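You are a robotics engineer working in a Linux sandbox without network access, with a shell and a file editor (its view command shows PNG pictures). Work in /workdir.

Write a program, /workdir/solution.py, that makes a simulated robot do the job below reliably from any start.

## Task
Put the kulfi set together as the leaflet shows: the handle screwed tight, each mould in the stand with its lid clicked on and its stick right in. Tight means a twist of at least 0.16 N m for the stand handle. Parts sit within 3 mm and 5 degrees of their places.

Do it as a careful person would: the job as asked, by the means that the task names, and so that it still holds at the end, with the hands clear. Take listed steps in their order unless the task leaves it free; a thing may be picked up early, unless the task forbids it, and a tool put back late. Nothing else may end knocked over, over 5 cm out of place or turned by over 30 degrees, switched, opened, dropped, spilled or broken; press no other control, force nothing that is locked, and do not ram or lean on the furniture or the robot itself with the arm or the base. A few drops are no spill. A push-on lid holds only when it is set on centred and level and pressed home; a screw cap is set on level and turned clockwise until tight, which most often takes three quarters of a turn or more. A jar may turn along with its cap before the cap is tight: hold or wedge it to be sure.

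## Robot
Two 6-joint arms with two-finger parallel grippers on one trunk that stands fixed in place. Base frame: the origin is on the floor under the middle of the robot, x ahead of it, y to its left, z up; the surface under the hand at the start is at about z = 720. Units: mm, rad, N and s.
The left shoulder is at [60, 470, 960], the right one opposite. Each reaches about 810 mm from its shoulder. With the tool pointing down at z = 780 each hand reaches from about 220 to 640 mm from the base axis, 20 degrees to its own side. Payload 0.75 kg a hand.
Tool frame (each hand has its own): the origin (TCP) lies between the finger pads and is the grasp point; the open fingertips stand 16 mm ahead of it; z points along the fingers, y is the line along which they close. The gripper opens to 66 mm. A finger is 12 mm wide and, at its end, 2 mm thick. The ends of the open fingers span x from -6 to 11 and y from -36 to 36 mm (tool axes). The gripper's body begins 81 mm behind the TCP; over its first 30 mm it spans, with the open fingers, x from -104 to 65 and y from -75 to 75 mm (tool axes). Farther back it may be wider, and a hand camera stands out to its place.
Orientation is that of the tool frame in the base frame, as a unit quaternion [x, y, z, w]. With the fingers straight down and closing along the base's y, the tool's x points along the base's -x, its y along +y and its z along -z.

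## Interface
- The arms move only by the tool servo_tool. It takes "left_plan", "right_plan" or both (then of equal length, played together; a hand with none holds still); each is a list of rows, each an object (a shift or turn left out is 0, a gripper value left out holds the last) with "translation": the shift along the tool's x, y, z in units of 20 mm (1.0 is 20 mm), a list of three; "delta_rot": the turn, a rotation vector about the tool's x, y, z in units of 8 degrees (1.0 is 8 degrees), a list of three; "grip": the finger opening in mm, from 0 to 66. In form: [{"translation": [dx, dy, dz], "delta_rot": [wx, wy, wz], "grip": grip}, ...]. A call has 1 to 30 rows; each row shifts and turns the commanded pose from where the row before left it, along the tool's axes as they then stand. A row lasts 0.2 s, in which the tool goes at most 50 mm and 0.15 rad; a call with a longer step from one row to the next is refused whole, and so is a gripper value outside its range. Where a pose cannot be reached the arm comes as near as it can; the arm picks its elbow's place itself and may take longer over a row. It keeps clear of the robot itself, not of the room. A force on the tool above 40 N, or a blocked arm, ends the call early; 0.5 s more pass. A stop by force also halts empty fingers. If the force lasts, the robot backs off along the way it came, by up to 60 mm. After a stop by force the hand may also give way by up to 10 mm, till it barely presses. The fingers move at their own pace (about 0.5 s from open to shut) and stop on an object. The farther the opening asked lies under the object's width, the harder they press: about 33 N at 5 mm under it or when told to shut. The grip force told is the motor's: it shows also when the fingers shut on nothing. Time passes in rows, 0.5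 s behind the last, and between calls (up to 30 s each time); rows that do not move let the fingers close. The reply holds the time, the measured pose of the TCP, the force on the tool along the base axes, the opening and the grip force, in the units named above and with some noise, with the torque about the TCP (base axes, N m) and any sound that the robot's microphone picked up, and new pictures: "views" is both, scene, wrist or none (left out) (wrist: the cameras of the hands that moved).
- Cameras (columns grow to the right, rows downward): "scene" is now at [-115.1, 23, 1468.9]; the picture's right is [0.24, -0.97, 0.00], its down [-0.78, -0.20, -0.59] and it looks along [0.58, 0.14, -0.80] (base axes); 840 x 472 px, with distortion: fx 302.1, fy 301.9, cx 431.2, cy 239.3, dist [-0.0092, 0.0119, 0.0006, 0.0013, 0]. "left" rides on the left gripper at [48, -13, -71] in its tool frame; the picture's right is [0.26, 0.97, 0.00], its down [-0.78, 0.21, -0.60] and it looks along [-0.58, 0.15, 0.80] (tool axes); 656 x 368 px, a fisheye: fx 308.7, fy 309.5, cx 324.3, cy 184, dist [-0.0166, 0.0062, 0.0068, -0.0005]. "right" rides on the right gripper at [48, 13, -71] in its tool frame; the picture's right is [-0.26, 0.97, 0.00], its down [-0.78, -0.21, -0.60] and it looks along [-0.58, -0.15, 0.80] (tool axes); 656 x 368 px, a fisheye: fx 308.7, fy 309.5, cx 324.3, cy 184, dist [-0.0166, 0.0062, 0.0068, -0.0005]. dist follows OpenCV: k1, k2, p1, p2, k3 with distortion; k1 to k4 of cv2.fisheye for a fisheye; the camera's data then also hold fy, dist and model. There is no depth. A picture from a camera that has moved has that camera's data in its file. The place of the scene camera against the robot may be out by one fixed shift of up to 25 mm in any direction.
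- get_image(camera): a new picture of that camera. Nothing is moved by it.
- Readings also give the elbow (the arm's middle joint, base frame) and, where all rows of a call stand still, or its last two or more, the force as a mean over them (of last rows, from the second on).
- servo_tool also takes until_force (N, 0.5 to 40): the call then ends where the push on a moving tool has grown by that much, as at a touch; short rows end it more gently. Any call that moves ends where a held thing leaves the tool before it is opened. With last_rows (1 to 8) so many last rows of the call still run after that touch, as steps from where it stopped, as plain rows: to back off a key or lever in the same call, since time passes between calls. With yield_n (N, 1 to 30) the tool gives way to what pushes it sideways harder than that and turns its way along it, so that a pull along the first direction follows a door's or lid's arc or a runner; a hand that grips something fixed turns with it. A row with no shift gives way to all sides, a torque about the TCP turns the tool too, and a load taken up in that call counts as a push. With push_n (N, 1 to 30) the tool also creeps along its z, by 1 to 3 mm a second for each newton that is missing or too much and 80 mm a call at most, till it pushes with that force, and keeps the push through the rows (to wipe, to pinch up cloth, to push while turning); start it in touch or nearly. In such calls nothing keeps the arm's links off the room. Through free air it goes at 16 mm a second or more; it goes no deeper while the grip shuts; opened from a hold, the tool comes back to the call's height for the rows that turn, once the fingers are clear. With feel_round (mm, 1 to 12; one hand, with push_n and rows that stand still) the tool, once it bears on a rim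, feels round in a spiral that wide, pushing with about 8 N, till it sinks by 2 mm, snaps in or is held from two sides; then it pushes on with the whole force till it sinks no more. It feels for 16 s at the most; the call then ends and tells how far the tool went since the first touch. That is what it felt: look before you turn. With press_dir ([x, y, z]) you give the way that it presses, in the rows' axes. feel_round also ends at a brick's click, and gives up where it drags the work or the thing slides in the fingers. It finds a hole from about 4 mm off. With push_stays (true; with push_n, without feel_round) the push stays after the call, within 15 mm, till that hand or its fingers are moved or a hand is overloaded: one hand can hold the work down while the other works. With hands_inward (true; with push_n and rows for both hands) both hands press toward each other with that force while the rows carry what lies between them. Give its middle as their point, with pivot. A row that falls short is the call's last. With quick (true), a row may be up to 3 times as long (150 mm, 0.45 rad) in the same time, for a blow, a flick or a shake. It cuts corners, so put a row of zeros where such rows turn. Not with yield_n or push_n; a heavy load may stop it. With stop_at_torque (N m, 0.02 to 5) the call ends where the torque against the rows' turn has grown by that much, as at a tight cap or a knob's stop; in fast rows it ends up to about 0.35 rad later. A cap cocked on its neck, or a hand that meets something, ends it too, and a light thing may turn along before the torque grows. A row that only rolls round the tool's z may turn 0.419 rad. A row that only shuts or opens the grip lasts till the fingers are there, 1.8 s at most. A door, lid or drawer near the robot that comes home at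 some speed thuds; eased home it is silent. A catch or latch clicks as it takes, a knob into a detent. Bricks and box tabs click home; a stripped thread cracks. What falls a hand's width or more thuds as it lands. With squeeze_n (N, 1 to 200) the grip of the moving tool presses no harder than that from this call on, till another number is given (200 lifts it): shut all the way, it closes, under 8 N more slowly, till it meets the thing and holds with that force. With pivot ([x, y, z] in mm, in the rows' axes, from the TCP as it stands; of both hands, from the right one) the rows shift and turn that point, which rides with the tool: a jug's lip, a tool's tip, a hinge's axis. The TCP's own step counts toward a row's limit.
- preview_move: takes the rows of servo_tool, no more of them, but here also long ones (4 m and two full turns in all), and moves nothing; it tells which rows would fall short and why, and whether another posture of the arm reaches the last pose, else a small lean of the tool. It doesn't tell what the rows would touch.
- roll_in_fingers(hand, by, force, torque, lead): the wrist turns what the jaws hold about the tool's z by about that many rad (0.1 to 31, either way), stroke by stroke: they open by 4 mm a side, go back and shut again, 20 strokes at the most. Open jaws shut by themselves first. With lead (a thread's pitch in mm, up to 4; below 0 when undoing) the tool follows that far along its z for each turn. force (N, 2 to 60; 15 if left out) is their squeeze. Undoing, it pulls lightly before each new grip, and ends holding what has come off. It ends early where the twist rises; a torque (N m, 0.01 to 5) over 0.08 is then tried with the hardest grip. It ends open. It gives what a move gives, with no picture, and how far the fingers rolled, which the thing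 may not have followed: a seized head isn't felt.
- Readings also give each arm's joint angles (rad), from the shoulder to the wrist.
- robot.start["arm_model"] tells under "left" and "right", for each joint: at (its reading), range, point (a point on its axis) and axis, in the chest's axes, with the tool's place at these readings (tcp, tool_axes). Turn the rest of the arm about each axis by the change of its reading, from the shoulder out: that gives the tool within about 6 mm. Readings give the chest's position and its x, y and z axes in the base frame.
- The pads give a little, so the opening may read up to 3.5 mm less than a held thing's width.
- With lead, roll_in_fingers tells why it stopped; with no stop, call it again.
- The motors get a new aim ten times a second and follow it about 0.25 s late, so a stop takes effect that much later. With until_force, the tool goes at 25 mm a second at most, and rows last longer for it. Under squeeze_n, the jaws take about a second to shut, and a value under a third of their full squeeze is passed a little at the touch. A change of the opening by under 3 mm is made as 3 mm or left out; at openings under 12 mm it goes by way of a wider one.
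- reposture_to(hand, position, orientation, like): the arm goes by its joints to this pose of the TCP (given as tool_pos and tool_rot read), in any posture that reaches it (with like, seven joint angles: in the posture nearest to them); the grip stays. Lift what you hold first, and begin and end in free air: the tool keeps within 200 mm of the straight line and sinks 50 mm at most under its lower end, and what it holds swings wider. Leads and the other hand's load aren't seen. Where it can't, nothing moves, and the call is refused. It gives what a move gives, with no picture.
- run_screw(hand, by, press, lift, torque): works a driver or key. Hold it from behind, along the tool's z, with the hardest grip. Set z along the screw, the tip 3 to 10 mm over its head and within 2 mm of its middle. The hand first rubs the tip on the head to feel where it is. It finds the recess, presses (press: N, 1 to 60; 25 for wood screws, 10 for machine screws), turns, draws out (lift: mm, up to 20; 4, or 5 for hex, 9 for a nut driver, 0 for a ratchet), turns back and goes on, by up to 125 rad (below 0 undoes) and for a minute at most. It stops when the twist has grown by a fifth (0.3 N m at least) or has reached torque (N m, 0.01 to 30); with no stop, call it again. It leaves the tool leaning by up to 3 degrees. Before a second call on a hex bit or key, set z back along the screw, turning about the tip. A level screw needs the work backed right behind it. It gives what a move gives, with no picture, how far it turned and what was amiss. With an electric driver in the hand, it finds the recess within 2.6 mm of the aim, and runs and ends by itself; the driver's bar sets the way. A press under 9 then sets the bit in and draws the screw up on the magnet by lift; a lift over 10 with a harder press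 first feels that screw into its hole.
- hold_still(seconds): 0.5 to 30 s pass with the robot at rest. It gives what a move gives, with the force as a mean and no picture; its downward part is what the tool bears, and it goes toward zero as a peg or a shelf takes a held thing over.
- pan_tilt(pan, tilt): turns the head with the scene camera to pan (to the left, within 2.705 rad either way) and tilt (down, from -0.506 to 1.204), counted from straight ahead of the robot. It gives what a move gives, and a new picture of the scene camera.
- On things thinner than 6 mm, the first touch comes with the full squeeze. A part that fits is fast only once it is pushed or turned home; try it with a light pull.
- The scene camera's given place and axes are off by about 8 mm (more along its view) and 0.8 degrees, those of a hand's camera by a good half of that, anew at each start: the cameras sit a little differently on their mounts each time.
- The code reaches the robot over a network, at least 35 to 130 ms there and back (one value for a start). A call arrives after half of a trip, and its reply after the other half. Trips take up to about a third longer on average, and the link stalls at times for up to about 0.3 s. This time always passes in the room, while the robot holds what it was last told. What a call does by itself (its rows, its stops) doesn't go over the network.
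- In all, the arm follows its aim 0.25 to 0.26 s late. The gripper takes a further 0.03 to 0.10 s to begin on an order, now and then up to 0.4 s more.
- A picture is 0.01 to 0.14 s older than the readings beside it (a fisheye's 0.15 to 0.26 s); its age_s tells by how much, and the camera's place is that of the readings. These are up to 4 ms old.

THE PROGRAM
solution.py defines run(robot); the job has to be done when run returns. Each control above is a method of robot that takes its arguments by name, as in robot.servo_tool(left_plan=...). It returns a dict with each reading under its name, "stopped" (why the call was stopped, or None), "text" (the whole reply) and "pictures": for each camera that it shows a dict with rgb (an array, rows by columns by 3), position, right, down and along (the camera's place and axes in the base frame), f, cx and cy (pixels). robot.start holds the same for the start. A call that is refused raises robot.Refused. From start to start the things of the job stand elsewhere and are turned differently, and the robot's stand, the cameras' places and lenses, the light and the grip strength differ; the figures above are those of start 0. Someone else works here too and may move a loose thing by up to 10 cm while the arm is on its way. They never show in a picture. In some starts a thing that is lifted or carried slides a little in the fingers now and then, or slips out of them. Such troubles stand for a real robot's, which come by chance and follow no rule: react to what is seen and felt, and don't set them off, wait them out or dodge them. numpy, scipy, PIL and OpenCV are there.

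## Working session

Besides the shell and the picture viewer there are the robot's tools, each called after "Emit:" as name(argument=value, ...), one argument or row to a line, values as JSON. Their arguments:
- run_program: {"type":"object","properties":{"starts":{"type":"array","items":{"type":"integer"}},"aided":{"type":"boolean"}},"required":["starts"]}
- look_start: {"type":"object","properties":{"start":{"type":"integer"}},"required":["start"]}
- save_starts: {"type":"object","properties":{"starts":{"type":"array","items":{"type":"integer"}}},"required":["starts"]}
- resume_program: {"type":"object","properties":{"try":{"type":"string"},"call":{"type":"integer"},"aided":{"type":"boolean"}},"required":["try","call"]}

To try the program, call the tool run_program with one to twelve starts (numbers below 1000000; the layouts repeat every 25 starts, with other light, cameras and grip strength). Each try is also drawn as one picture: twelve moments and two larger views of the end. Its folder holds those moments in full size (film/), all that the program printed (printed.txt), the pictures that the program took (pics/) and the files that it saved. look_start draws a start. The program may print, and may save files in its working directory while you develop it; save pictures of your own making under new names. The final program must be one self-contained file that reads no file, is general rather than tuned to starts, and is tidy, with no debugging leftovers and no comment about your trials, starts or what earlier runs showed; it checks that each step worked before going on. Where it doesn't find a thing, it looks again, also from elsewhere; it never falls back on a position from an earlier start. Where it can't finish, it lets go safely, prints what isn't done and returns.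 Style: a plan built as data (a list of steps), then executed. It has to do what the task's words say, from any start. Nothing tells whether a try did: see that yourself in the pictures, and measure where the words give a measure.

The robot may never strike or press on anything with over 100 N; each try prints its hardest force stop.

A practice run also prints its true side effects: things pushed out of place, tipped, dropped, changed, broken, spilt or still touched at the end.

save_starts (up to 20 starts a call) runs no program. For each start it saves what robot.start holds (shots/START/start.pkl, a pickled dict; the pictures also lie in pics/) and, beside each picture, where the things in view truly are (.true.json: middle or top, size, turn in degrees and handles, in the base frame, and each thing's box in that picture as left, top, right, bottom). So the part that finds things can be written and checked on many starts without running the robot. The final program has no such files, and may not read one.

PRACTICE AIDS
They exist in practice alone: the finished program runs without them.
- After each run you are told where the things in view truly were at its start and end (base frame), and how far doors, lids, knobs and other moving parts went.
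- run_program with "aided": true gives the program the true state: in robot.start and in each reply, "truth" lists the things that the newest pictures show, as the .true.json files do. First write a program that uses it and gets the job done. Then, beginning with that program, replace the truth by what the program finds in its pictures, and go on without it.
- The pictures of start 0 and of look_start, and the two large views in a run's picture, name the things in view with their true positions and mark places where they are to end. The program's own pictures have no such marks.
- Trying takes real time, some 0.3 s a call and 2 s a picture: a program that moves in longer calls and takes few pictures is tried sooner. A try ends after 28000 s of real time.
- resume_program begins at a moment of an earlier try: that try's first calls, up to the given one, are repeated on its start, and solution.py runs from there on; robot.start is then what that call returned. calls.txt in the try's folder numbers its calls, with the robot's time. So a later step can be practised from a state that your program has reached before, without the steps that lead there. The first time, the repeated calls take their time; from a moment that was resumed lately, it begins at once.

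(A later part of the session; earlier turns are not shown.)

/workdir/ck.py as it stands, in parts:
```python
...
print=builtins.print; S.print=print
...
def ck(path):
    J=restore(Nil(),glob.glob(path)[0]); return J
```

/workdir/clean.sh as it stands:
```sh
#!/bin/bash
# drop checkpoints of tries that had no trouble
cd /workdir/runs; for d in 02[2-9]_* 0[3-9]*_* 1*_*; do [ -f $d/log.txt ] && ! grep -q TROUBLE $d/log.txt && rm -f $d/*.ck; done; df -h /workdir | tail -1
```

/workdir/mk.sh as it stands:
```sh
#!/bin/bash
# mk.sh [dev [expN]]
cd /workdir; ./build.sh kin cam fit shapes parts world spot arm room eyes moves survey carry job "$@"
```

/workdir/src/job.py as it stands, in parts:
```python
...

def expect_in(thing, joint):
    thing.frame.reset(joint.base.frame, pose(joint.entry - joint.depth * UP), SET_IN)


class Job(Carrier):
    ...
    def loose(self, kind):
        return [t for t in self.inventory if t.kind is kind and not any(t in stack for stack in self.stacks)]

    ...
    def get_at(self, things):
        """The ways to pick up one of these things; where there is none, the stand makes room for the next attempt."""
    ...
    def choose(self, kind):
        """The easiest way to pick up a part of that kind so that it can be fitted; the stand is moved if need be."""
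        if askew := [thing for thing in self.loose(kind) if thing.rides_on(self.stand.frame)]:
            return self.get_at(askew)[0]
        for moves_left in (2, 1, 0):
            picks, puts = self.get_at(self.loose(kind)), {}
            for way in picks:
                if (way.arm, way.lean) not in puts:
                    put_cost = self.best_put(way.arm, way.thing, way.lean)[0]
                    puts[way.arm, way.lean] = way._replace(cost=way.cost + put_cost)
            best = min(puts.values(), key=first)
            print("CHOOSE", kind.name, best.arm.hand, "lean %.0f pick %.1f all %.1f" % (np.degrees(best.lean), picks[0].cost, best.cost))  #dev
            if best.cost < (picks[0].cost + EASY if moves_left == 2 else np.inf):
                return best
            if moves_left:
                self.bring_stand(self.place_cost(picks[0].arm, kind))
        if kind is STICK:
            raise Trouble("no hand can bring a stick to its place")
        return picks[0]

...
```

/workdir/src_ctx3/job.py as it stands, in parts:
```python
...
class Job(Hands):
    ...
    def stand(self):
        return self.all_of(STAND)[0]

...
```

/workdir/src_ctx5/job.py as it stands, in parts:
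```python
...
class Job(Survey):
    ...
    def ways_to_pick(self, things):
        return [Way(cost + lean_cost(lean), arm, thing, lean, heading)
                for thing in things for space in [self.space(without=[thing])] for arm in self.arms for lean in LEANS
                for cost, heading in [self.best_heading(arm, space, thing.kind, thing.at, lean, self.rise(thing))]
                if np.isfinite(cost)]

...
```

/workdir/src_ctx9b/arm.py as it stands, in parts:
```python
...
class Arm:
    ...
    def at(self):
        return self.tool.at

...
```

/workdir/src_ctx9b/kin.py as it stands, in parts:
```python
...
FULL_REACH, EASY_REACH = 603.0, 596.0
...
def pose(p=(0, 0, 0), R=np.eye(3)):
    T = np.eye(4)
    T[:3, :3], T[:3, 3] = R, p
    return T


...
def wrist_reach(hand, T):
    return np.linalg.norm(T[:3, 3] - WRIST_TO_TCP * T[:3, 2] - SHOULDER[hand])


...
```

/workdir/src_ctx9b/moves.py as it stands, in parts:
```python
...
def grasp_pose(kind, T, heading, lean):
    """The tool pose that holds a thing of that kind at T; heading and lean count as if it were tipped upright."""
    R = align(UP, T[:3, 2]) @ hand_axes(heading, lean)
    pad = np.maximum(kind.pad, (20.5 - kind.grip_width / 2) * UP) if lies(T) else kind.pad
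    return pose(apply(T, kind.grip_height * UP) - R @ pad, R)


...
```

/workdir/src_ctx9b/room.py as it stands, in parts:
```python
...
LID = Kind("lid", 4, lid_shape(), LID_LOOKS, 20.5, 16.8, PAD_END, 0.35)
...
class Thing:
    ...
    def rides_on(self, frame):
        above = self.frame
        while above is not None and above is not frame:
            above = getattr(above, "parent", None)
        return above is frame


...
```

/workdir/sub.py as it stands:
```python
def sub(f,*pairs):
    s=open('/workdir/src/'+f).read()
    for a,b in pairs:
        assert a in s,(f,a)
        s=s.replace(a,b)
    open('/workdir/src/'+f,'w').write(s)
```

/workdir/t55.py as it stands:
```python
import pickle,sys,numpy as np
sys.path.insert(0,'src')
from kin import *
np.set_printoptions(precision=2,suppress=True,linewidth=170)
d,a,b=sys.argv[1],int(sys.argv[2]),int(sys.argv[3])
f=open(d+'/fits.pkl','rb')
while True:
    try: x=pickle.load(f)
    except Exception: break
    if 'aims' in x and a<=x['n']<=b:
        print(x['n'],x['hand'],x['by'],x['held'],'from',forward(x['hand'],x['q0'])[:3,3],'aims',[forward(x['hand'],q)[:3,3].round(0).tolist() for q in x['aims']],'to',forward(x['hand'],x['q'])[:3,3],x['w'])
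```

```bash
cd /workdir && sed -n 38,66p runs/040_start99/log.txt | cut -c1-220; python3 t55.py runs/040_start99 50 64; ls runs/040_start99/o00[56]*; grep -n "REACH" src/kin.py
```

```text
   ('TRUE', [618.0, 374.0, 731.0], -114.0, 0, [720.0, 742.0], 'est', [622.9, 370.7, 731.1], 0.0)
STAND way lean 35 reach [545, 519]
  look 46 right stand n576 s0.59-0.03 x5 | 
  look 48 right stand n629 s0.59-0.03 x3 | 
  look 50 right stand n580 s0.58-0.03 x0 | mould!!,n106,s0.31-0.05,x3
    miss [-0.1  1.2 -3.7]
    miss [-1.  -1.2 -0.4]
    miss [ 0.4 -0.1  0.6]
    miss [ 0.  0. 15.]
    miss [-4.5 -4.6 -6.1]
    miss [ 0.2 -0.3  3.5]
  look 57 right stand n507 s0.58-0.05 x1 | 
hanging z 9.5 tilt [4.9 5. ] lag 0.005 t 105.7 tcp [536.34 -15.47 803.25] F [  8.1   7.9 -13.7] M [ 0.1  -0.15 -0.04] w 7.1 lag [ -6. -18.   0.   3.   1.  -8.]
  EXTRA 58 {'stops so far': '1, the hardest at 40 N', 'stopped in row 18 (right hand)': 'the force on the tool passed its limit at 40 N (the readings are from after the stop); the commanded pose is now the measured one'}
  EXTRA 59 {'stops so far': '1, the hardest at 40 N'}
  EXTRA 60 {'stops so far': '1, the hardest at 40 N'}
  look 61 right stand n507 s0.58-0.05 x1 | 
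hanging z 0.5 tilt [-0.2  0.8] lag 0.069 t 112.5 tcp [411.07  53.77 792.77] F [-7.4 -9.7 -5.8] M [ 0.1  -0.15 -0.07] w 7.1 lag [ -5. -16.  -0.   2. -20.  -0.]
    level [ 0.07 -0.32 -0.78]
down t 112.5 tcp [411.07  53.77 792.77] F [-7.4 -9.7 -5.8] M [ 0.1  -0.15 -0.07] w 7.1 lag [ -5. -16.  -0.   2. -20.  -0.]
  EXTRA 62 {'stops so far': '1, the hardest at 40 N'}
  EXTRA 63 {'stops so far': '1, the hardest at 40 N'}
  look 64 right stand n596 s0.60-0.05 x3 | 
   ('TRUE', [411.0, 60.0, 754.0], -106.0, 0, [720.0, 788.0], 'est', [413.5, 58.7, 753.8], 0.0)
    released [ 0.62 -0.07  0.79]
TROUBLE 64 t 116.6 set the handle on the stand: stopped in row 18 (right hand): the force on the tool passed its limit at 40 N (the readings are from after the stop); the commanded pose is now the measured one
  CHECKPOINT s00 call 64 t 116.6
  CHECKPOINT s01 call 64 t 116.6
CHOOSE handle left lean 53 pick 2.4 all 4.3
51 right creep None from [538.09 -13.64 799.24] aims [[540.0, -5.0, 810.0], [539.0, -6.0, 806.0]] to [538.88 -11.37 795.85] 26.0
52 right creep None from [538.88 -11.37 795.85] aims [[541.0, -4.0, 810.0]] to [537.56 -12.4  794.83] 26.0
53 right grip None from [537.56 -12.4  794.83] aims [] to [538.14 -11.91 795.66] 7.1
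54 right creep None from [538.14 -11.91 795.66] aims [[548.0, 1.0, 837.0], [549.0, 2.0, 841.0], [550.0, 3.0, 846.0]] to [542.34  -6.95 816.59] 7.1
55 right creep None from [542.34  -6.95 816.59] aims [[548.0, 1.0, 850.0], [546.0, -1.0, 854.0]] to [537.67 -11.3  806.96] 7.1
56 right creep None from [537.67 -11.3  806.96] aims [[547.0, -3.0, 857.0], [549.0, -4.0, 860.0]] to [535.97 -12.38 805.46] 7.1
60 right track None from [411.51  56.85 793.93] aims [[420.0, 65.0, 826.0], [421.0, 65.0, 827.0]] to [410.69  55.95 794.75] 7.1
62 right grip None from [410.69  55.95 794.75] aims [] to [411.88  58.25 796.96] 28.1
63 right track None from [411.88  58.25 796.96] aims [[408.0, 47.0, 860.0], [406.0, 44.0, 868.0], [404.0, 41.0, 875.0]] to [399.93  39.52 850.72] 28.1
runs/040_start99/o0050_right.jpg
runs/040_start99/o0057_right.jpg
runs/040_start99/o0061_right.jpg
runs/040_start99/o0064_right.jpg
runs/040_start99/o0067_left.jpg
runs/040_start99/o0069_left.jpg
28:FULL_REACH, EASY_REACH = 603.0, 596.0
151:def inverse(hand, T, reach=FULL_REACH):
```

```bash
cd /workdir && cat > e11.py <<'E'
from sub import sub
sub('job.py',
("""            return self.get_at(askew)[0]
""","""            return min(self.get_at(askew), key=righting_cost)
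"""),
("""def expect_in(thing, joint):""",'''def righting_cost(way):
    """The cost of a way to pick up a part that is askew: the arm has to reach it when it is upright, too."""
    upright = grasp_pose(way.thing.kind, pose(way.thing.at[:3, 3]), way.heading, way.lean)
    return way.cost + max(0.0, wrist_reach(way.arm.hand, upright) - EASY_REACH + 25)


def expect_in(thing, joint):'''),
)
E
python3 e11.py; ./mk.sh dev; ls runs/040_start101/s10_*; cat > t56.py <<'E'
from ck import *
import sys
J=ck(sys.argv[1])
a=[t for t in J.loose(LID) if t.rides_on(J.stand.frame)]
print([t.at[:3,[3,2]].T for t in a])
for w in J.ways_to_pick(a): print(w.arm.hand,round(np.degrees(w.lean)),round(np.degrees(w.heading)),round(w.cost,1),round(righting_cost(w),1))
E
f=$(ls runs/040_start101/s10_* | sort -t_ -k3 -n | awk -F'[_.]' '$3>760' | head -1); echo $f; python3 t56.py $f
```

```text
runs/040_start101/s10_480.ck
runs/040_start101/s10_702.ck
runs/040_start101/s10_798.ck
runs/040_start101/s10_813.ck
runs/040_start101/s10_816.ck
runs/040_start101/s10_819.ck
runs/040_start101/s10_822.ck
runs/040_start101/s10_825.ck
runs/040_start101/s10_828.ck
runs/040_start101/s10_831.ck
runs/040_start101/s10_834.ck
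runs/040_start101/s10_837.ck
runs/040_start101/s10_798.ck
[array([[411.88,  12.65, 807.66],
       [ -0.21,   0.25,   0.95]])]
left 12 -177 3.5 40.0
left 24 -177 4.4 66.4
right 53 114 5.3 5.3
right 60 114 6.0 6.0
right 66 114 6.5 6.5
right 72 114 7.2 7.2
right 81 114 8.7 8.7
right 90 114 11.1 11.1
```

```bash
cd /workdir && (for n in 4 7; do python3 dry.py $n > v/dry$n.txt 2>&1 & done; wait; for n in 4 7; do cut -c1-300 v/dry$n.txt; grep -c "FAIL\|TROUBLE" v/dry$n.txt; done); ./clean.sh; ./mk.sh && python3 unused.py; python3 -c "import solution"; wc solution.py; awk 'length>120' solution.py | wc -l; grep -n "dev\|print(" solution.py; cp solution.py solution_041.py; cp -r src src_ctx10a
```

```text
== 4 cpu 41 robot 902 pics 226
STAND [482. -86.] [-125.57   72.5     0.  ] 15.0 ['mould'] | STAND way 12 reach [530, 502] | handle L 35 1.3 all 1.4 | mould L 24 0.0 all 0.3 | mould L 24 0.0 all 0.6 | mould L 24 0.0 all 0.9 | mould R 53 0.0 all 5.1 | STAND [357.01 -12.09] [ 0.    0.   -2.88] 15.0 [] | STAND way 12 reach [556, 559]
0
== 7 cpu 39 robot 851 pics 218
STAND [457. -30.] [-77.78  77.78  -0.26] 15.0 [] | STAND way 24 reach [511, 525] | handle L 35 1.1 all 1.4 | mould L 24 0.0 all 0.4 | mould L 24 0.0 all 0.9 | mould L 24 0.0 all 1.3 | STAND [380.06  49.13] [-12.5  -21.65  -2.36] 15.0 [] | STAND way 12 reach [539, 531] | mould L 24 0.0 all 0.9 | moul
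0
/dev/vda        252G   22G   60G  27% /
unused [('run', 2221)]
twice []
2240 lines; long: []
['print(self.lose(arm.held, "has slipped out of the fingers"))', 'print("Not done:", "; ".join(step.goal for step in plan if not step.is_done()))', 'print("%s: %s" % (step.goal, trouble))', 'print("The kulfi set is put together.")']
  2239  12741 104111 solution.py
0
2147:                print(self.lose(arm.held, "has slipped out of the fingers"))
2229:            print("Not done:", "; ".join(step.goal for step in plan if not step.is_done()))
2236:            print("%s: %s" % (step.goal, trouble))
2239:    print("The kulfi set is put together.")
```

Emit:
run_program(
  starts=[104,105,106,107,108,109,110,111,112,119,123,126],
)

```text
start 104: the program ran to its end; ended at 1084 s after 677 calls; force stops 0; side effects: none; picture: runs/041_start104/film.png
truly, at the start (base frame, mm): kulfi stand middle [482.0, -86.0, 754.0], turned -14.0 degrees; kulfi mould middle [339.0, 42.0, 765.0], turned -82.0 degrees; kulfi stick middle [456.0, -326.0, 785.0], turned -69.0 degrees; kulfi mould middle [385.0, 113.0, 765.0], turned -163.0 degrees; kulfi stick middle [474.0, -373.0, 785.0], turned -69.0 degrees; kulfi mould middle [508.0, 40.0, 765.0], turned -169.0 degrees; kulfi stick middle [492.0, -420.0, 785.0], turned -69.0 degrees; kulfi mould middle [566.0, 138.0, 765.0], turned 55.0 degrees; kulfi stick middle [507.0, -466.0, 785.0], turned -69.0 degrees; mould lid middle [279.0, -137.0, 731.0], turned -101.0 degrees; mould lid middle [296.0, -302.0, 731.0], turned -78.0 degrees; mould lid middle [460.0, -232.0, 731.0], turned -114.0 degrees; mould lid middle [379.0, -285.0, 731.0], turned -100.0 degrees; stand handle middle [603.0, 37.0, 785.0], turned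 -118.0 degrees; stick block middle [482.0, -395.0, 740.0], turned -69.0 degrees
truly, at the end (base frame, mm): kulfi stand middle [321.0, -14.0, 754.0], turned 164.0 degrees; kulfi mould middle [291.0, 38.0, 773.0], turned -124.0 degrees; kulfi stick middle [350.0, -66.0, 811.0], turned -5.0 degrees; kulfi mould middle [373.0, 15.0, 773.0], turned 138.0 degrees; kulfi stick middle [268.0, -44.0, 811.0], turned -37.0 degrees; kulfi mould middle [268.0, -44.0, 773.0], turned -46.0 degrees; kulfi stick middle [292.0, 38.0, 811.0], turned 174.0 degrees; kulfi mould middle [349.0, -66.0, 773.0], turned -124.0 degrees; kulfi stick middle [373.0, 15.0, 811.0], turned -172.0 degrees; mould lid middle [373.0, 15.0, 818.0], turned 41.0 degrees; mould lid middle [349.0, -66.0, 818.0], turned 5.0 degrees; mould lid middle [268.0, -44.0, 818.0], turned -136.0 degrees; mould lid middle [291.0, 38.0, 818.0], turned -173.0 degrees; stand handle middle [321.0, -14.0, 839.0], turned 24.0 degrees; stick block middle [482.0, -396.0, 740.0], turned -69.0 degrees
set the handle on the stand: the handle has swung in the fingers
The kulfi set is put together.

start 105: the program ran to its end; ended at 1070 s after 662 calls; force stops 0; side effects: none; picture: runs/041_start105/film.png
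truly, at the start (base frame, mm): kulfi stand middle [480.0, -99.0, 754.0], turned 149.0 degrees; kulfi mould middle [328.0, -9.0, 765.0], turned -109.0 degrees; kulfi stick middle [636.0, -157.0, 785.0], turned -99.0 degrees; kulfi mould middle [350.0, 144.0, 765.0], turned -166.0 degrees; kulfi stick middle [629.0, -206.0, 785.0], turned -99.0 degrees; kulfi mould middle [509.0, 68.0, 765.0], turned -60.0 degrees; kulfi stick middle [621.0, -256.0, 785.0], turned -99.0 degrees; kulfi mould middle [452.0, 163.0, 765.0], turned 8.0 degrees; kulfi stick middle [612.0, -304.0, 785.0], turned -99.0 degrees; mould lid middle [314.0, -199.0, 731.0], turned -90.0 degrees; mould lid middle [297.0, -321.0, 731.0], turned -102.0 degrees; mould lid middle [377.0, -248.0, 731.0], turned -95.0 degrees; mould lid middle [460.0, -351.0, 731.0], turned -91.0 degrees; stand handle middle [544.0, 146.0, 785.0], turned -75.0 degrees; stick block middle [625.0, -229.0, 740.0], turned -99.0 degrees
truly, at the end (base frame, mm): kulfi stand middle [326.0, -48.0, 754.0], turned 90.0 degrees; kulfi mould middle [283.0, -6.0, 773.0], turned 151.0 degrees; kulfi stick middle [369.0, -90.0, 811.0], turned -47.0 degrees; kulfi mould middle [285.0, -90.0, 773.0], turned 9.0 degrees; kulfi stick middle [368.0, -5.0, 811.0], turned 146.0 degrees; kulfi mould middle [367.0, -5.0, 773.0], turned -179.0 degrees; kulfi stick middle [284.0, -90.0, 811.0], turned -126.0 degrees; kulfi mould middle [368.0, -90.0, 773.0], turned -108.0 degrees; kulfi stick middle [283.0, -6.0, 811.0], turned -146.0 degrees; mould lid middle [368.0, -90.0, 818.0], turned 0.0 degrees; mould lid middle [285.0, -90.0, 818.0], turned -97.0 degrees; mould lid middle [283.0, -6.0, 818.0], turned -175.0 degrees; mould lid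 middle [367.0, -5.0, 818.0], turned 115.0 degrees; stand handle middle [326.0, -48.0, 839.0], turned -171.0 degrees
The kulfi set is put together.

start 106: the program ran to its end; ended at 1008 s after 620 calls; force stops 0; side effects: none; picture: runs/041_start106/film.png
truly, at the start (base frame, mm): kulfi stand middle [509.0, 46.0, 754.0], turned 3.0 degrees; kulfi mould middle [371.0, 112.0, 765.0], turned 13.0 degrees; kulfi stick middle [490.0, -128.0, 785.0], turned -73.0 degrees; kulfi mould middle [392.0, 383.0, 765.0], turned -168.0 degrees; kulfi stick middle [505.0, -176.0, 785.0], turned -73.0 degrees; kulfi mould middle [447.0, 263.0, 765.0], turned -162.0 degrees; kulfi stick middle [519.0, -224.0, 785.0], turned -73.0 degrees; kulfi mould middle [500.0, 369.0, 765.0], turned 129.0 degrees; kulfi stick middle [531.0, -271.0, 785.0], turned -73.0 degrees; mould lid middle [312.0, 28.0, 731.0], turned -94.0 degrees; mould lid middle [244.0, -125.0, 731.0], turned -123.0 degrees; mould lid middle [365.0, -72.0, 731.0], turned -100.0 degrees; mould lid middle [368.0, -154.0, 731.0], turned -81.0 degrees; stand handle middle [522.0, 285.0, 785.0], turned -128.0 degrees; stick block middle [511.0, -199.0, 740.0], turned -73.0 degrees
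truly, at the end (base frame, mm): kulfi stand middle [358.0, -40.0, 754.0], turned 65.0 degrees; kulfi mould middle [302.0, -60.0, 773.0], turned 84.0 degrees; kulfi stick middle [302.0, -60.0, 811.0], turned -121.0 degrees; kulfi mould middle [415.0, -20.0, 773.0], turned -30.0 degrees; kulfi stick middle [337.0, 16.0, 811.0], turned 177.0 degrees; kulfi mould middle [338.0, 16.0, 773.0], turned -121.0 degrees; kulfi stick middle [415.0, -20.0, 811.0], turned -130.0 degrees; kulfi mould middle [378.0, -96.0, 773.0], turned -132.0 degrees; kulfi stick middle [378.0, -96.0, 811.0], turned -32.0 degrees; mould lid middle [378.0, -96.0, 818.0], turned 106.0 degrees; mould lid middle [302.0, -60.0, 818.0], turned 83.0 degrees; mould lid middle [415.0, -20.0, 818.0], turned 112.0 degrees; mould lid middle [338.0, 16.0, 818.0], turned 154.0 degrees; stand handle middle [358.0, -40.0, 839.0], turned -81.0 degrees
The kulfi set is put together.

start 107: the program ran to its end; ended at 1035 s after 637 calls; force stops 0; side effects: none; picture: runs/041_start107/film.png
truly, at the start (base frame, mm): kulfi stand middle [457.0, -30.0, 754.0], turned -77.0 degrees; kulfi mould middle [414.0, 156.0, 765.0], turned 72.0 degrees; kulfi stick middle [604.0, -166.0, 785.0], turned -98.0 degrees; kulfi mould middle [344.0, 168.0, 765.0], turned -15.0 degrees; kulfi stick middle [597.0, -215.0, 785.0], turned -98.0 degrees; kulfi mould middle [582.0, 155.0, 765.0], turned 43.0 degrees; kulfi stick middle [590.0, -265.0, 785.0], turned -98.0 degrees; kulfi mould middle [393.0, 283.0, 765.0], turned -150.0 degrees; kulfi stick middle [582.0, -313.0, 785.0], turned -98.0 degrees; mould lid middle [341.0, -164.0, 731.0], turned -73.0 degrees; mould lid middle [343.0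, -276.0, 731.0], turned -79.0 degrees; mould lid middle [435.0, -213.0, 731.0], turned -92.0 degrees; mould lid middle [500.0, -301.0, 731.0], turned -80.0 degrees; stand handle middle [590.0, 32.0, 785.0], turned -78.0 degrees; stick block middle [593.0, -239.0, 740.0], turned -98.0 degrees; leaflet middle [776.0, -96.0, 853.0], turned -90.0 degrees
truly, at the end (base frame, mm): kulfi stand middle [351.0, -26.0, 754.0], turned 132.0 degrees; kulfi mould middle [347.0, -86.0, 773.0], turned -145.0 degrees; kulfi stick middle [292.0, -23.0, 811.0], turned -80.0 degrees; kulfi mould middle [292.0, -23.0, 773.0], turned 35.0 degrees; kulfi stick middle [347.0, -86.0, 811.0], turned -70.0 degrees; kulfi mould middle [411.0, -29.0, 773.0], turned -145.0 degrees; kulfi stick middle [355.0, 34.0, 811.0], turned 96.0 degrees; kulfi mould middle [355.0, 34.0, 773.0], turned 100.0 degrees; kulfi stick middle [411.0, -29.0, 811.0], turned 80.0 degrees; mould lid middle [355.0, 34.0, 818.0], turned 156.0 degrees; mould lid middle [411.0, -29.0, 818.0], turned 68.0 degrees; mould lid middle [348.0, -86.0, 818.0], turned -79.0 degrees; mould lid middle [292.0, -23.0, 818.0], turned -102.0 degrees; stand handle middle [351.0, -26.0, 839.0], turned 147.0 degrees
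The kulfi set is put together.

start 108: the program ran to its end; ended at 1051 s after 635 calls; force stops 0; side effects: none; picture: runs/041_start108/film.png
truly, at the start (base frame, mm): kulfi stand middle [451.0, 64.0, 754.0], turned -119.0 degrees; kulfi mould middle [391.0, 223.0, 765.0], turned -103.0 degrees; kulfi stick middle [589.0, -80.0, 785.0], turned -95.0 degrees; kulfi mould middle [385.0, 317.0, 765.0], turned -26.0 degrees; kulfi stick middle [585.0, -130.0, 785.0], turned -95.0 degrees; kulfi mould middle [559.0, 193.0, 765.0], turned -130.0 degrees; kulfi stick middle [580.0, -180.0, 785.0], turned -95.0 degrees; kulfi mould middle [460.0, 215.0, 765.0], turned 98.0 degrees; kulfi stick middle [574.0, -228.0, 785.0], turned -95.0 degrees; mould lid middle [313.0, -77.0, 731.0], turned -137.0 degrees; mould lid middle [289.0, -191.0, 731.0], turned -100.0 degrees; mould lid middle [433.0, -82.0, 731.0], turned -137.0 degrees; mould lid middle [389.0, -223.0, 731.0], turned -117.0 degrees; stand handle middle [630.0, 215.0, 785.0], turned -137.0 degrees; stick block middle [582.0, -153.0, 740.0], turned -95.0 degrees
truly, at the end (base frame, mm): kulfi stand middle [327.0, -8.0, 754.0], turned 61.0 degrees; kulfi mould middle [311.0, 49.0, 773.0], turned -156.0 degrees; kulfi stick middle [343.0, -65.0, 811.0], turned -46.0 degrees; kulfi mould middle [270.0, -24.0, 773.0], turned -40.0 degrees; kulfi stick middle [270.0, -24.0, 811.0], turned -66.0 degrees; kulfi mould middle [385.0, 9.0, 773.0], turned 68.0 degrees; kulfi stick middle [385.0, 9.0, 811.0], turned 119.0 degrees; kulfi mould middle [343.0, -65.0, 773.0], turned -149.0 degrees; kulfi stick middle [312.0, 49.0, 811.0], turned 113.0 degrees; mould lid middle [270.0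, -24.0, 818.0], turned -66.0 degrees; mould lid middle [385.0, 9.0, 818.0], turned 57.0 degrees; mould lid middle [343.0, -65.0, 818.0], turned -138.0 degrees; mould lid middle [311.0, 49.0, 818.0], turned 127.0 degrees; stand handle middle [327.0, -8.0, 839.0], turned 5.0 degrees
click lid 1 on: the lid is not where it was
click lid 2 on: the lid does not go in
The kulfi set is put together.

start 109: the program ran to its end; ended at 1059 s after 624 calls; force stops 0; side effects: none; picture: runs/041_start109/film.png
truly, at the start (base frame, mm): kulfi stand middle [454.0, -2.0, 754.0], turned 69.0 degrees; kulfi mould middle [302.0, 48.0, 765.0], turned -20.0 degrees; kulfi stick middle [604.0, -204.0, 785.0], turned -102.0 degrees; kulfi mould middle [316.0, 309.0, 765.0], turned -141.0 degrees; kulfi stick middle [594.0, -253.0, 785.0], turned -102.0 degrees; kulfi mould middle [317.0, 168.0, 765.0], turned -87.0 degrees; kulfi stick middle [583.0, -302.0, 785.0], turned -102.0 degrees; kulfi mould middle [508.0, 326.0, 765.0], turned -24.0 degrees; kulfi stick middle [571.0, -349.0, 785.0], turned -102.0 degrees; mould lid middle [302.0, -81.0, 731.0], turned -94.0 degrees; mould lid middle [255.0, -192.0, 731.0], turned -100.0 degrees; mould lid middle [421.0, -146.0, 731.0], turned -108.0 degrees; mould lid middle [361.0, -297.0, 731.0], turned -101.0 degrees; stand handle middle [508.0, 188.0, 785.0], turned -85.0 degrees; stick block middle [588.0, -276.0, 740.0], turned -102.0 degrees
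truly, at the end (base frame, mm): kulfi stand middle [330.0, -58.0, 754.0], turned 101.0 degrees; kulfi mould middle [296.0, -107.0, 773.0], turned -4.0 degrees; kulfi stick middle [379.0, -93.0, 811.0], turned -34.0 degrees; kulfi mould middle [379.0, -92.0, 773.0], turned -50.0 degrees; kulfi stick middle [297.0, -106.0, 811.0], turned -117.0 degrees; kulfi mould middle [364.0, -9.0, 773.0], turned 152.0 degrees; kulfi stick middle [363.0, -9.0, 811.0], turned 139.0 degrees; kulfi mould middle [281.0, -24.0, 773.0], turned -96.0 degrees; kulfi stick middle [281.0, -23.0, 811.0], turned -164.0 degrees; mould lid middle [379.0, -92.0, 818.0], turned 171.0 degrees; mould lid middle [296.0, -107.0, 818.0], turned 154.0 degrees; mould lid middle [281.0, -24.0, 818.0], turned 167.0 degrees; mould lid middle [364.0, -9.0, 818.0], turned 102.0 degrees; stand handle middle [330.0, -58.0, 839.0], turned -82.0 degrees
The kulfi set is put together.

start 110: the program ran to its end; ended at 1090 s after 664 calls; force stops 0; side effects: none; picture: runs/041_start110/film.png
truly, at the start (base frame, mm): kulfi stand middle [487.0, -18.0, 754.0], turned -11.0 degrees; kulfi mould middle [310.0, 49.0, 765.0], turned -3.0 degrees; kulfi stick middle [605.0, -247.0, 785.0], turned -82.0 degrees; kulfi mould middle [408.0, 252.0, 765.0], turned 31.0 degrees; kulfi stick middle [613.0, -296.0, 785.0], turned -82.0 degrees; kulfi mould middle [464.0, 107.0, 765.0], turned -102.0 degrees; kulfi stick middle [620.0, -346.0, 785.0], turned -82.0 degrees; kulfi mould middle [484.0, 171.0, 765.0], turned 2.0 degrees; kulfi stick middle [625.0, -395.0, 785.0], turned -82.0 degrees; mould lid middle [336.0, -202.0, 731.0], turned -114.0 degrees; mould lid middle [339.0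, -299.0, 731.0], turned -109.0 degrees; mould lid middle [414.0, -185.0, 731.0], turned -106.0 degrees; mould lid middle [431.0, -280.0, 731.0], turned -84.0 degrees; stand handle middle [653.0, 81.0, 785.0], turned -119.0 degrees; stick block middle [616.0, -320.0, 740.0], turned -82.0 degrees
truly, at the end (base frame, mm): kulfi stand middle [336.0, -43.0, 754.0], turned -176.0 degrees; kulfi mould middle [291.0, -4.0, 773.0], turned -157.0 degrees; kulfi stick middle [291.0, -4.0, 811.0], turned -100.0 degrees; kulfi mould middle [298.0, -88.0, 773.0], turned -166.0 degrees; kulfi stick middle [381.0, -82.0, 811.0], turned 9.0 degrees; kulfi mould middle [376.0, 2.0, 773.0], turned 119.0 degrees; kulfi stick middle [376.0, 2.0, 811.0], turned 171.0 degrees; kulfi mould middle [381.0, -82.0, 773.0], turned -138.0 degrees; kulfi stick middle [298.0, -88.0, 811.0], turned -128.0 degrees; mould lid middle [298.0, -88.0, 818.0], turned -100.0 degrees; mould lid middle [291.0, -4.0, 818.0], turned 179.0 degrees; mould lid middle [376.0, 2.0, 818.0], turned 60.0 degrees; mould lid middle [381.0, -82.0, 818.0], turned 42.0 degrees; stand handle middle [336.0, -43.0, 839.0], turned 57.0 degrees
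set the handle on the stand: the stand is not where it was
put stick 3 in: the stick does not go in
The kulfi set is put together.

start 111: the program ran to its end; ended at 1096 s after 681 calls; force stops 0; side effects: none; picture: runs/041_start111/film.png
truly, at the start (base frame, mm): kulfi stand middle [427.0, 50.0, 754.0], turned -16.0 degrees; kulfi mould middle [297.0, 171.0, 765.0], turned -174.0 degrees; kulfi stick middle [690.0, -51.0, 785.0], turned -93.0 degrees; kulfi mould middle [409.0, 226.0, 765.0], turned -62.0 degrees; kulfi stick middle [687.0, -101.0, 785.0], turned -93.0 degrees; kulfi mould middle [593.0, 119.0, 765.0], turned 179.0 degrees; kulfi stick middle [684.0, -151.0, 785.0], turned -93.0 degrees; kulfi mould middle [496.0, 313.0, 765.0], turned -121.0 degrees; kulfi stick middle [679.0, -200.0, 785.0], turned -93.0 degrees; mould lid middle [356.0, -162.0, 731.0], turned -83.0 degrees; mould lid middle [417.0, -255.0, 731.0], turned -81.0 degrees; mould lid middle [427.0, -121.0, 731.0], turned -103.0 degrees; mould lid middle [511.0, -250.0, 731.0], turned -115.0 degrees; stand handle middle [551.0, 196.0, 785.0], turned -117.0 degrees; stick block middle [685.0, -125.0, 740.0], turned -93.0 degrees
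truly, at the end (base frame, mm): kulfi stand middle [361.0, -18.0, 754.0], turned 61.0 degrees; kulfi mould middle [345.0, 40.0, 773.0], turned 114.0 degrees; kulfi stick middle [304.0, -34.0, 811.0], turned -164.0 degrees; kulfi mould middle [418.0, -1.0, 773.0], turned 157.0 degrees; kulfi stick middle [376.0, -76.0, 811.0], turned -42.0 degrees; kulfi mould middle [376.0, -75.0, 773.0], turned -84.0 degrees; kulfi stick middle [418.0, -1.0, 811.0], turned 41.0 degrees; kulfi mould middle [303.0, -34.0, 773.0], turned -72.0 degrees; kulfi stick middle [345.0, 40.0, 811.0], turned 116.0 degrees; mould lid middle [345.0, 40.0, 818.0], turned 148.0 degrees; mould lid middle [376.0, -75.0, 818.0], turned -27.0 degrees; mould lid middle [303.0, -34.0, 818.0], turned -150.0 degrees; mould lid middle [418.0, -1.0, 818.0], turned 69.0 degrees; stand handle middle [361.0, -18.0, 839.0], turned -59.0 degrees
put stick 2 in: the stick does not go in
put stick 3 in: the stick does not go in
The kulfi set is put together.

start 112: the program ran to its end; ended at 1053 s after 641 calls; force stops 0; side effects: none; picture: runs/041_start112/film.png
truly, at the start (base frame, mm): kulfi stand middle [481.0, 12.0, 754.0], turned -42.0 degrees; kulfi mould middle [309.0, 133.0, 765.0], turned -151.0 degrees; kulfi stick middle [692.0, -137.0, 785.0], turned -90.0 degrees; kulfi mould middle [358.0, 239.0, 765.0], turned -163.0 degrees; kulfi stick middle [693.0, -187.0, 785.0], turned -90.0 degrees; kulfi mould middle [576.0, 225.0, 765.0], turned -107.0 degrees; kulfi stick middle [693.0, -237.0, 785.0], turned -90.0 degrees; kulfi mould middle [499.0, 340.0, 765.0], turned 44.0 degrees; kulfi stick middle [691.0, -286.0, 785.0], turned -90.0 degrees; mould lid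 middle [317.0, -31.0, 731.0], turned -87.0 degrees; mould lid middle [381.0, -201.0, 731.0], turned -106.0 degrees; mould lid middle [551.0, -143.0, 731.0], turned -75.0 degrees; mould lid middle [481.0, -225.0, 731.0], turned -68.0 degrees; stand handle middle [483.0, 263.0, 785.0], turned -111.0 degrees
truly, at the end (base frame, mm): kulfi stand middle [351.0, -34.0, 754.0], turned -12.0 degrees; kulfi mould middle [301.0, -67.0, 773.0], turned -173.0 degrees; kulfi stick middle [301.0, -67.0, 811.0], turned -159.0 degrees; kulfi mould middle [383.0, -84.0, 773.0], turned 4.0 degrees; kulfi stick middle [383.0, -84.0, 811.0], turned -33.0 degrees; kulfi mould middle [318.0, 16.0, 773.0], turned -156.0 degrees; kulfi stick middle [318.0, 15.0, 811.0], turned -180.0 degrees; kulfi mould middle [401.0, -1.0, 773.0], turned -88.0 degrees; kulfi stick middle [400.0, -2.0, 811.0], turned 133.0 degrees; mould lid middle [301.0, -67.0, 818.0], turned 44.0 degrees; mould lid middle [401.0, -1.0, 818.0], turned 65.0 degrees; mould lid middle [383.0, -84.0, 818.0], turned 42.0 degrees; mould lid middle [318.0, 16.0, 818.0], turned 167.0 degrees; stand handle middle [351.0, -34.0, 839.0], turned -129.0 degrees
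The kulfi set is put together.

start 119: the program ran to its end; ended at 1121 s after 692 calls; force stops 0; side effects: none; picture: runs/041_start119/film.png
truly, at the start (base frame, mm): kulfi stand middle [589.0, 35.0, 754.0], turned 130.0 degrees; kulfi mould middle [418.0, 38.0, 765.0], turned -121.0 degrees; kulfi stick middle [570.0, -135.0, 785.0], turned -96.0 degrees; kulfi mould middle [404.0, 305.0, 765.0], turned 108.0 degrees; kulfi stick middle [565.0, -184.0, 785.0], turned -96.0 degrees; kulfi mould middle [562.0, 210.0, 765.0], turned -150.0 degrees; kulfi stick middle [559.0, -234.0, 785.0], turned -96.0 degrees; kulfi mould middle [430.0, 214.0, 765.0], turned 17.0 degrees; kulfi stick middle [552.0, -282.0, 785.0], turned -96.0 degrees; mould lid middle [385.0, -63.0, 731.0], turned -65.0 degrees; mould lid middle [370.0, -147.0, 731.0], turned -87.0 degrees; mould lid middle [466.0, -132.0, 731.0], turned -74.0 degrees; mould lid middle [426.0, -235.0, 731.0], turned -121.0 degrees; stand handle middle [497.0, 240.0, 785.0], turned -91.0 degrees; stick block middle [562.0, -208.0, 740.0], turned -96.0 degrees
truly, at the end (base frame, mm): kulfi stand middle [348.0, -33.0, 754.0], turned -18.0 degrees; kulfi mould middle [296.0, -60.0, 773.0], turned -96.0 degrees; kulfi stick middle [375.0, -86.0, 811.0], turned -62.0 degrees; kulfi mould middle [321.0, 20.0, 773.0], turned 74.0 degrees; kulfi stick middle [296.0, -60.0, 811.0], turned -80.0 degrees; kulfi mould middle [401.0, -5.0, 773.0], turned 51.0 degrees; kulfi stick middle [400.0, -5.0, 811.0], turned 105.0 degrees; kulfi mould middle [375.0, -85.0, 773.0], turned 174.0 degrees; kulfi stick middle [320.0, 20.0, 811.0], turned 130.0 degrees; mould lid middle [296.0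, -60.0, 818.0], turned -69.0 degrees; mould lid middle [321.0, 20.0, 818.0], turned 81.0 degrees; mould lid middle [375.0, -85.0, 818.0], turned -33.0 degrees; mould lid middle [401.0, -5.0, 818.0], turned 60.0 degrees; stand handle middle [348.0, -33.0, 839.0], turned 144.0 degrees
click lid 3 on: the lid is not where it was
The kulfi set is put together.

start 123: the program ran to its end; ended at 980 s after 623 calls; force stops 0; side effects: none; picture: runs/041_start123/film.png
truly, at the start (base frame, mm): kulfi stand middle [467.0, 16.0, 754.0], turned -20.0 degrees; kulfi mould middle [391.0, 219.0, 765.0], turned -90.0 degrees; kulfi stick middle [502.0, -206.0, 785.0], turned -74.0 degrees; kulfi mould middle [340.0, 344.0, 765.0], turned -87.0 degrees; kulfi stick middle [516.0, -254.0, 785.0], turned -74.0 degrees; kulfi mould middle [528.0, 205.0, 765.0], turned 72.0 degrees; kulfi stick middle [530.0, -302.0, 785.0], turned -74.0 degrees; kulfi mould middle [506.0, 319.0, 765.0], turned 147.0 degrees; kulfi stick middle [542.0, -350.0, 785.0], turned -74.0 degrees; mould lid middle [321.0, -39.0, 731.0], turned -63.0 degrees; mould lid middle [278.0, -240.0, 731.0], turned -71.0 degrees; mould lid middle [416.0, -138.0, 731.0], turned -108.0 degrees; mould lid middle [309.0, -140.0, 731.0], turned -96.0 degrees; stand handle middle [622.0, 193.0, 785.0], turned -127.0 degrees; stick block middle [522.0, -277.0, 740.0], turned -74.0 degrees
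truly, at the end (base frame, mm): kulfi stand middle [331.0, -8.0, 754.0], turned 65.0 degrees; kulfi mould middle [386.0, 13.0, 773.0], turned -131.0 degrees; kulfi stick middle [309.0, 48.0, 811.0], turned 144.0 degrees; kulfi mould middle [310.0, 48.0, 773.0], turned 17.0 degrees; kulfi stick middle [275.0, -29.0, 811.0], turned -51.0 degrees; kulfi mould middle [351.0, -64.0, 773.0], turned 173.0 degrees; kulfi stick middle [350.0, -64.0, 811.0], turned -25.0 degrees; kulfi mould middle [274.0, -29.0, 773.0], turned 125.0 degrees; kulfi stick middle [386.0, 14.0, 811.0], turned 80.0 degrees; mould lid middle [274.0, -29.0, 818.0], turned -90.0 degrees; mould lid middle [310.0, 48.0, 818.0], turned 175.0 degrees; mould lid middle [351.0, -64.0, 818.0], turned -48.0 degrees; mould lid middle [386.0, 13.0, 818.0], turned 50.0 degrees; stand handle middle [331.0, -8.0, 839.0], turned -68.0 degrees; stick block middle [522.0, -277.0, 740.0], turned -74.0 degrees
The kulfi set is put together.

start 126: the program ran to its end; ended at 219 s after 114 calls; force stops 0; side effects: none; picture: runs/041_start126/film.png
truly, at the start (base frame, mm): kulfi stand middle [402.0, 41.0, 754.0], turned -175.0 degrees; kulfi mould middle [354.0, 186.0, 765.0], turned 106.0 degrees; kulfi stick middle [561.0, -151.0, 785.0], turned -111.0 degrees; kulfi mould middle [315.0, 305.0, 765.0], turned -104.0 degrees; kulfi stick middle [543.0, -197.0, 785.0], turned -111.0 degrees; kulfi mould middle [431.0, 241.0, 765.0], turned 71.0 degrees; kulfi stick middle [525.0, -244.0, 785.0], turned -111.0 degrees; kulfi mould middle [376.0, 416.0, 765.0], turned 6.0 degrees; kulfi stick middle [506.0, -289.0, 785.0], turned -111.0 degrees; mould lid middle [256.0, -12.0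, 731.0], turned -103.0 degrees; mould lid middle [279.0, -214.0, 731.0], turned -114.0 degrees; mould lid middle [313.0, -126.0, 731.0], turned -82.0 degrees; mould lid middle [401.0, -116.0, 731.0], turned -101.0 degrees; stand handle middle [503.0, 202.0, 785.0], turned -110.0 degrees; stick block middle [535.0, -219.0, 740.0], turned -111.0 degrees
truly, at the end (base frame, mm): kulfi stand middle [326.0, 2.0, 754.0], turned 154.0 degrees; kulfi mould middle [354.0, 186.0, 765.0], turned 106.0 degrees; kulfi stick middle [561.0, -151.0, 785.0], turned -111.0 degrees; kulfi mould middle [315.0, 305.0, 765.0], turned -104.0 degrees; kulfi stick middle [543.0, -197.0, 785.0], turned -111.0 degrees; kulfi mould middle [431.0, 241.0, 765.0], turned 71.0 degrees; kulfi stick middle [525.0, -244.0, 785.0], turned -111.0 degrees; kulfi mould middle [376.0, 416.0, 765.0], turned 6.0 degrees; kulfi stick middle [506.0, -289.0, 785.0], turned -111.0 degrees; mould lid middle [548.0, 70.0, 731.0], turned -30.0 degrees; mould lid middle [279.0, -214.0, 731.0], turned -114.0 degrees; mould lid middle [313.0, -126.0, 731.0], turned -82.0 degrees; mould lid middle [401.0, -116.0, 731.0], turned -101.0 degrees; stand handle middle [576.0, 181.0, 733.0], turned -106.0 degrees
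set the handle on the stand: stopped in row 6 (left hand): the held thing left the tool; the commanded pose is now the measured one
the handle has slipped out of the fingers
set the handle on the stand: no hand could get at a handle
set the handle on the stand: no hand could get at a handle
set the handle on the stand: no hand could get at a handle
set the handle on the stand: no hand could get at a handle
set the handle on the stand: no hand could get at a handle
set the handle on the stand: no hand could get at a handle
set the handle on the stand: no hand could get at a handle
set the handle on the stand: no hand could get at a handle
set the handle on the stand: no hand could get at a handle
Not done: set the handle on the stand; screw the handle tight; put mould 1 in the stand; put mould 2 in the stand; put mould 3 in the stand; put mould 4 in the stand; click lid 1 on; click lid 2 on; click lid 3 on; click lid 4 on; put stick 1 in; put stick 2 in; put stick 3 in; put stick 4 in; look the set over
```

```bash
cd /workdir; cat runs/041_start126/calls.txt | sed -n 60,114p | tr '\n' ';'; cat t50.py; ls runs/041_start126/pics | grep png | tr '\n' ' '
```

```text
60 134.9 s servo_tool;61 134.9 s get_image;62 136.3 s servo_tool;63 137.2 s servo_tool;64 139.0 s servo_tool;65 139.0 s get_image;66 144.4 s servo_tool;67 144.5 s get_image;68 146.7 s servo_tool;69 148.0 s servo_tool;70 149.0 s servo_tool;71 151.6 s servo_tool;72 151.6 s get_image;73 154.2 s servo_tool;74 155.2 s servo_tool;75 155.3 s get_image;76 157.4 s servo_tool;77 157.5 s get_image;78 159.4 s servo_tool;79 159.4 s get_image;80 160.7 s servo_tool;81 161.7 s servo_tool;82 164.3 s servo_tool;83 164.4 s get_image;84 167.5 s servo_tool;85 167.7 s get_image;86 170.1 s servo_tool;87 170.2 s get_image;88 171.4 s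 servo_tool;89 174.3 s servo_tool;90 174.4 s get_image;91 180.2 s servo_tool;92 185.4 s servo_tool;93 186.4 s servo_tool;94 186.4 s get_image;95 188.6 s servo_tool;96 188.7 s get_image;97 190.8 s servo_tool;98 190.8 s get_image;99 192.1 s servo_tool;100 193.1 s servo_tool;101 195.7 s servo_tool;102 197.0 s servo_tool;103 198.2 s servo_tool;104 198.2 s get_image;105 200.8 s servo_tool;106 200.9 s get_image;107 203.5 s servo_tool;108 203.6 s get_image;109 204.8 s servo_tool;110 207.5 s servo_tool;111 207.6 s get_image;112 215.7 s servo_tool;113 217.3 s servo_tool;114 218.9 s servo_tool;"""t50.py RUNDIR t0 t1 [scale cols]: montage of a clean run's pictures between two robot times"""
import sys,glob,cv2,numpy as np
run,t0,t1=sys.argv[1],float(sys.argv[2]),float(sys.argv[3]); sc=float(sys.argv[4]) if len(sys.argv)>4 else .33; cols=int(sys.argv[5]) if len(sys.argv)>5 else 6
C=[l.split() for l in open(run+'/calls.txt')]; C=[(int(c[0]),float(c[1])) for c in C if c[3] in('get_image','pan_tilt')]
P=sorted(glob.glob(run+'/pics/*.png'),key=lambda p:int(p.split('/')[-1].split('_')[0]))[3:]
tiles=[]
for (n,t),p in zip(C,P):
    if t0<=t<=t1:
        im=cv2.resize(cv2.imread(p),None,fx=sc,fy=sc,interpolation=cv2.INTER_AREA); im=cv2.resize(im,(int(656*sc),int(368*sc)))
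        tiles.append(cv2.putText(im,'%ds %s'%(t,p.split('/')[-1][:5]),(2,12),0,.42,(0,255,255),1))
while len(tiles)%cols: tiles.append(0*tiles[0])
cv2.imwrite('v/a.png',np.vstack([np.hstack(tiles[i:i+cols]) for i in range(0,len(tiles),cols)])); print(len(C),len(P),len(tiles))
000_left.png 000_right.png 000_scene.png 008_scene.png 009_scene.png 012_left.png 014_left.png 017_left.png 020_left.png 022_right.png 025_right.png 028_right.png 030_left.png 033_right.png 036_left.png 039_left.png 041_left.png 053_scene.png 057_left.png 059_left.png 062_left.png 064_left.png 067_left.png 069_left.png 073_left.png 075_left.png 077_left.png 082_left.png 085_left.png 090_left.png 094_left.png 096_left.png 098_left.png 103_left.png 105_left.png 107_left.png 111_left.png 116_right.png 118_right.png 120_right.png 127_right.png 129_right.png 131_right.png 135_right.png 
```

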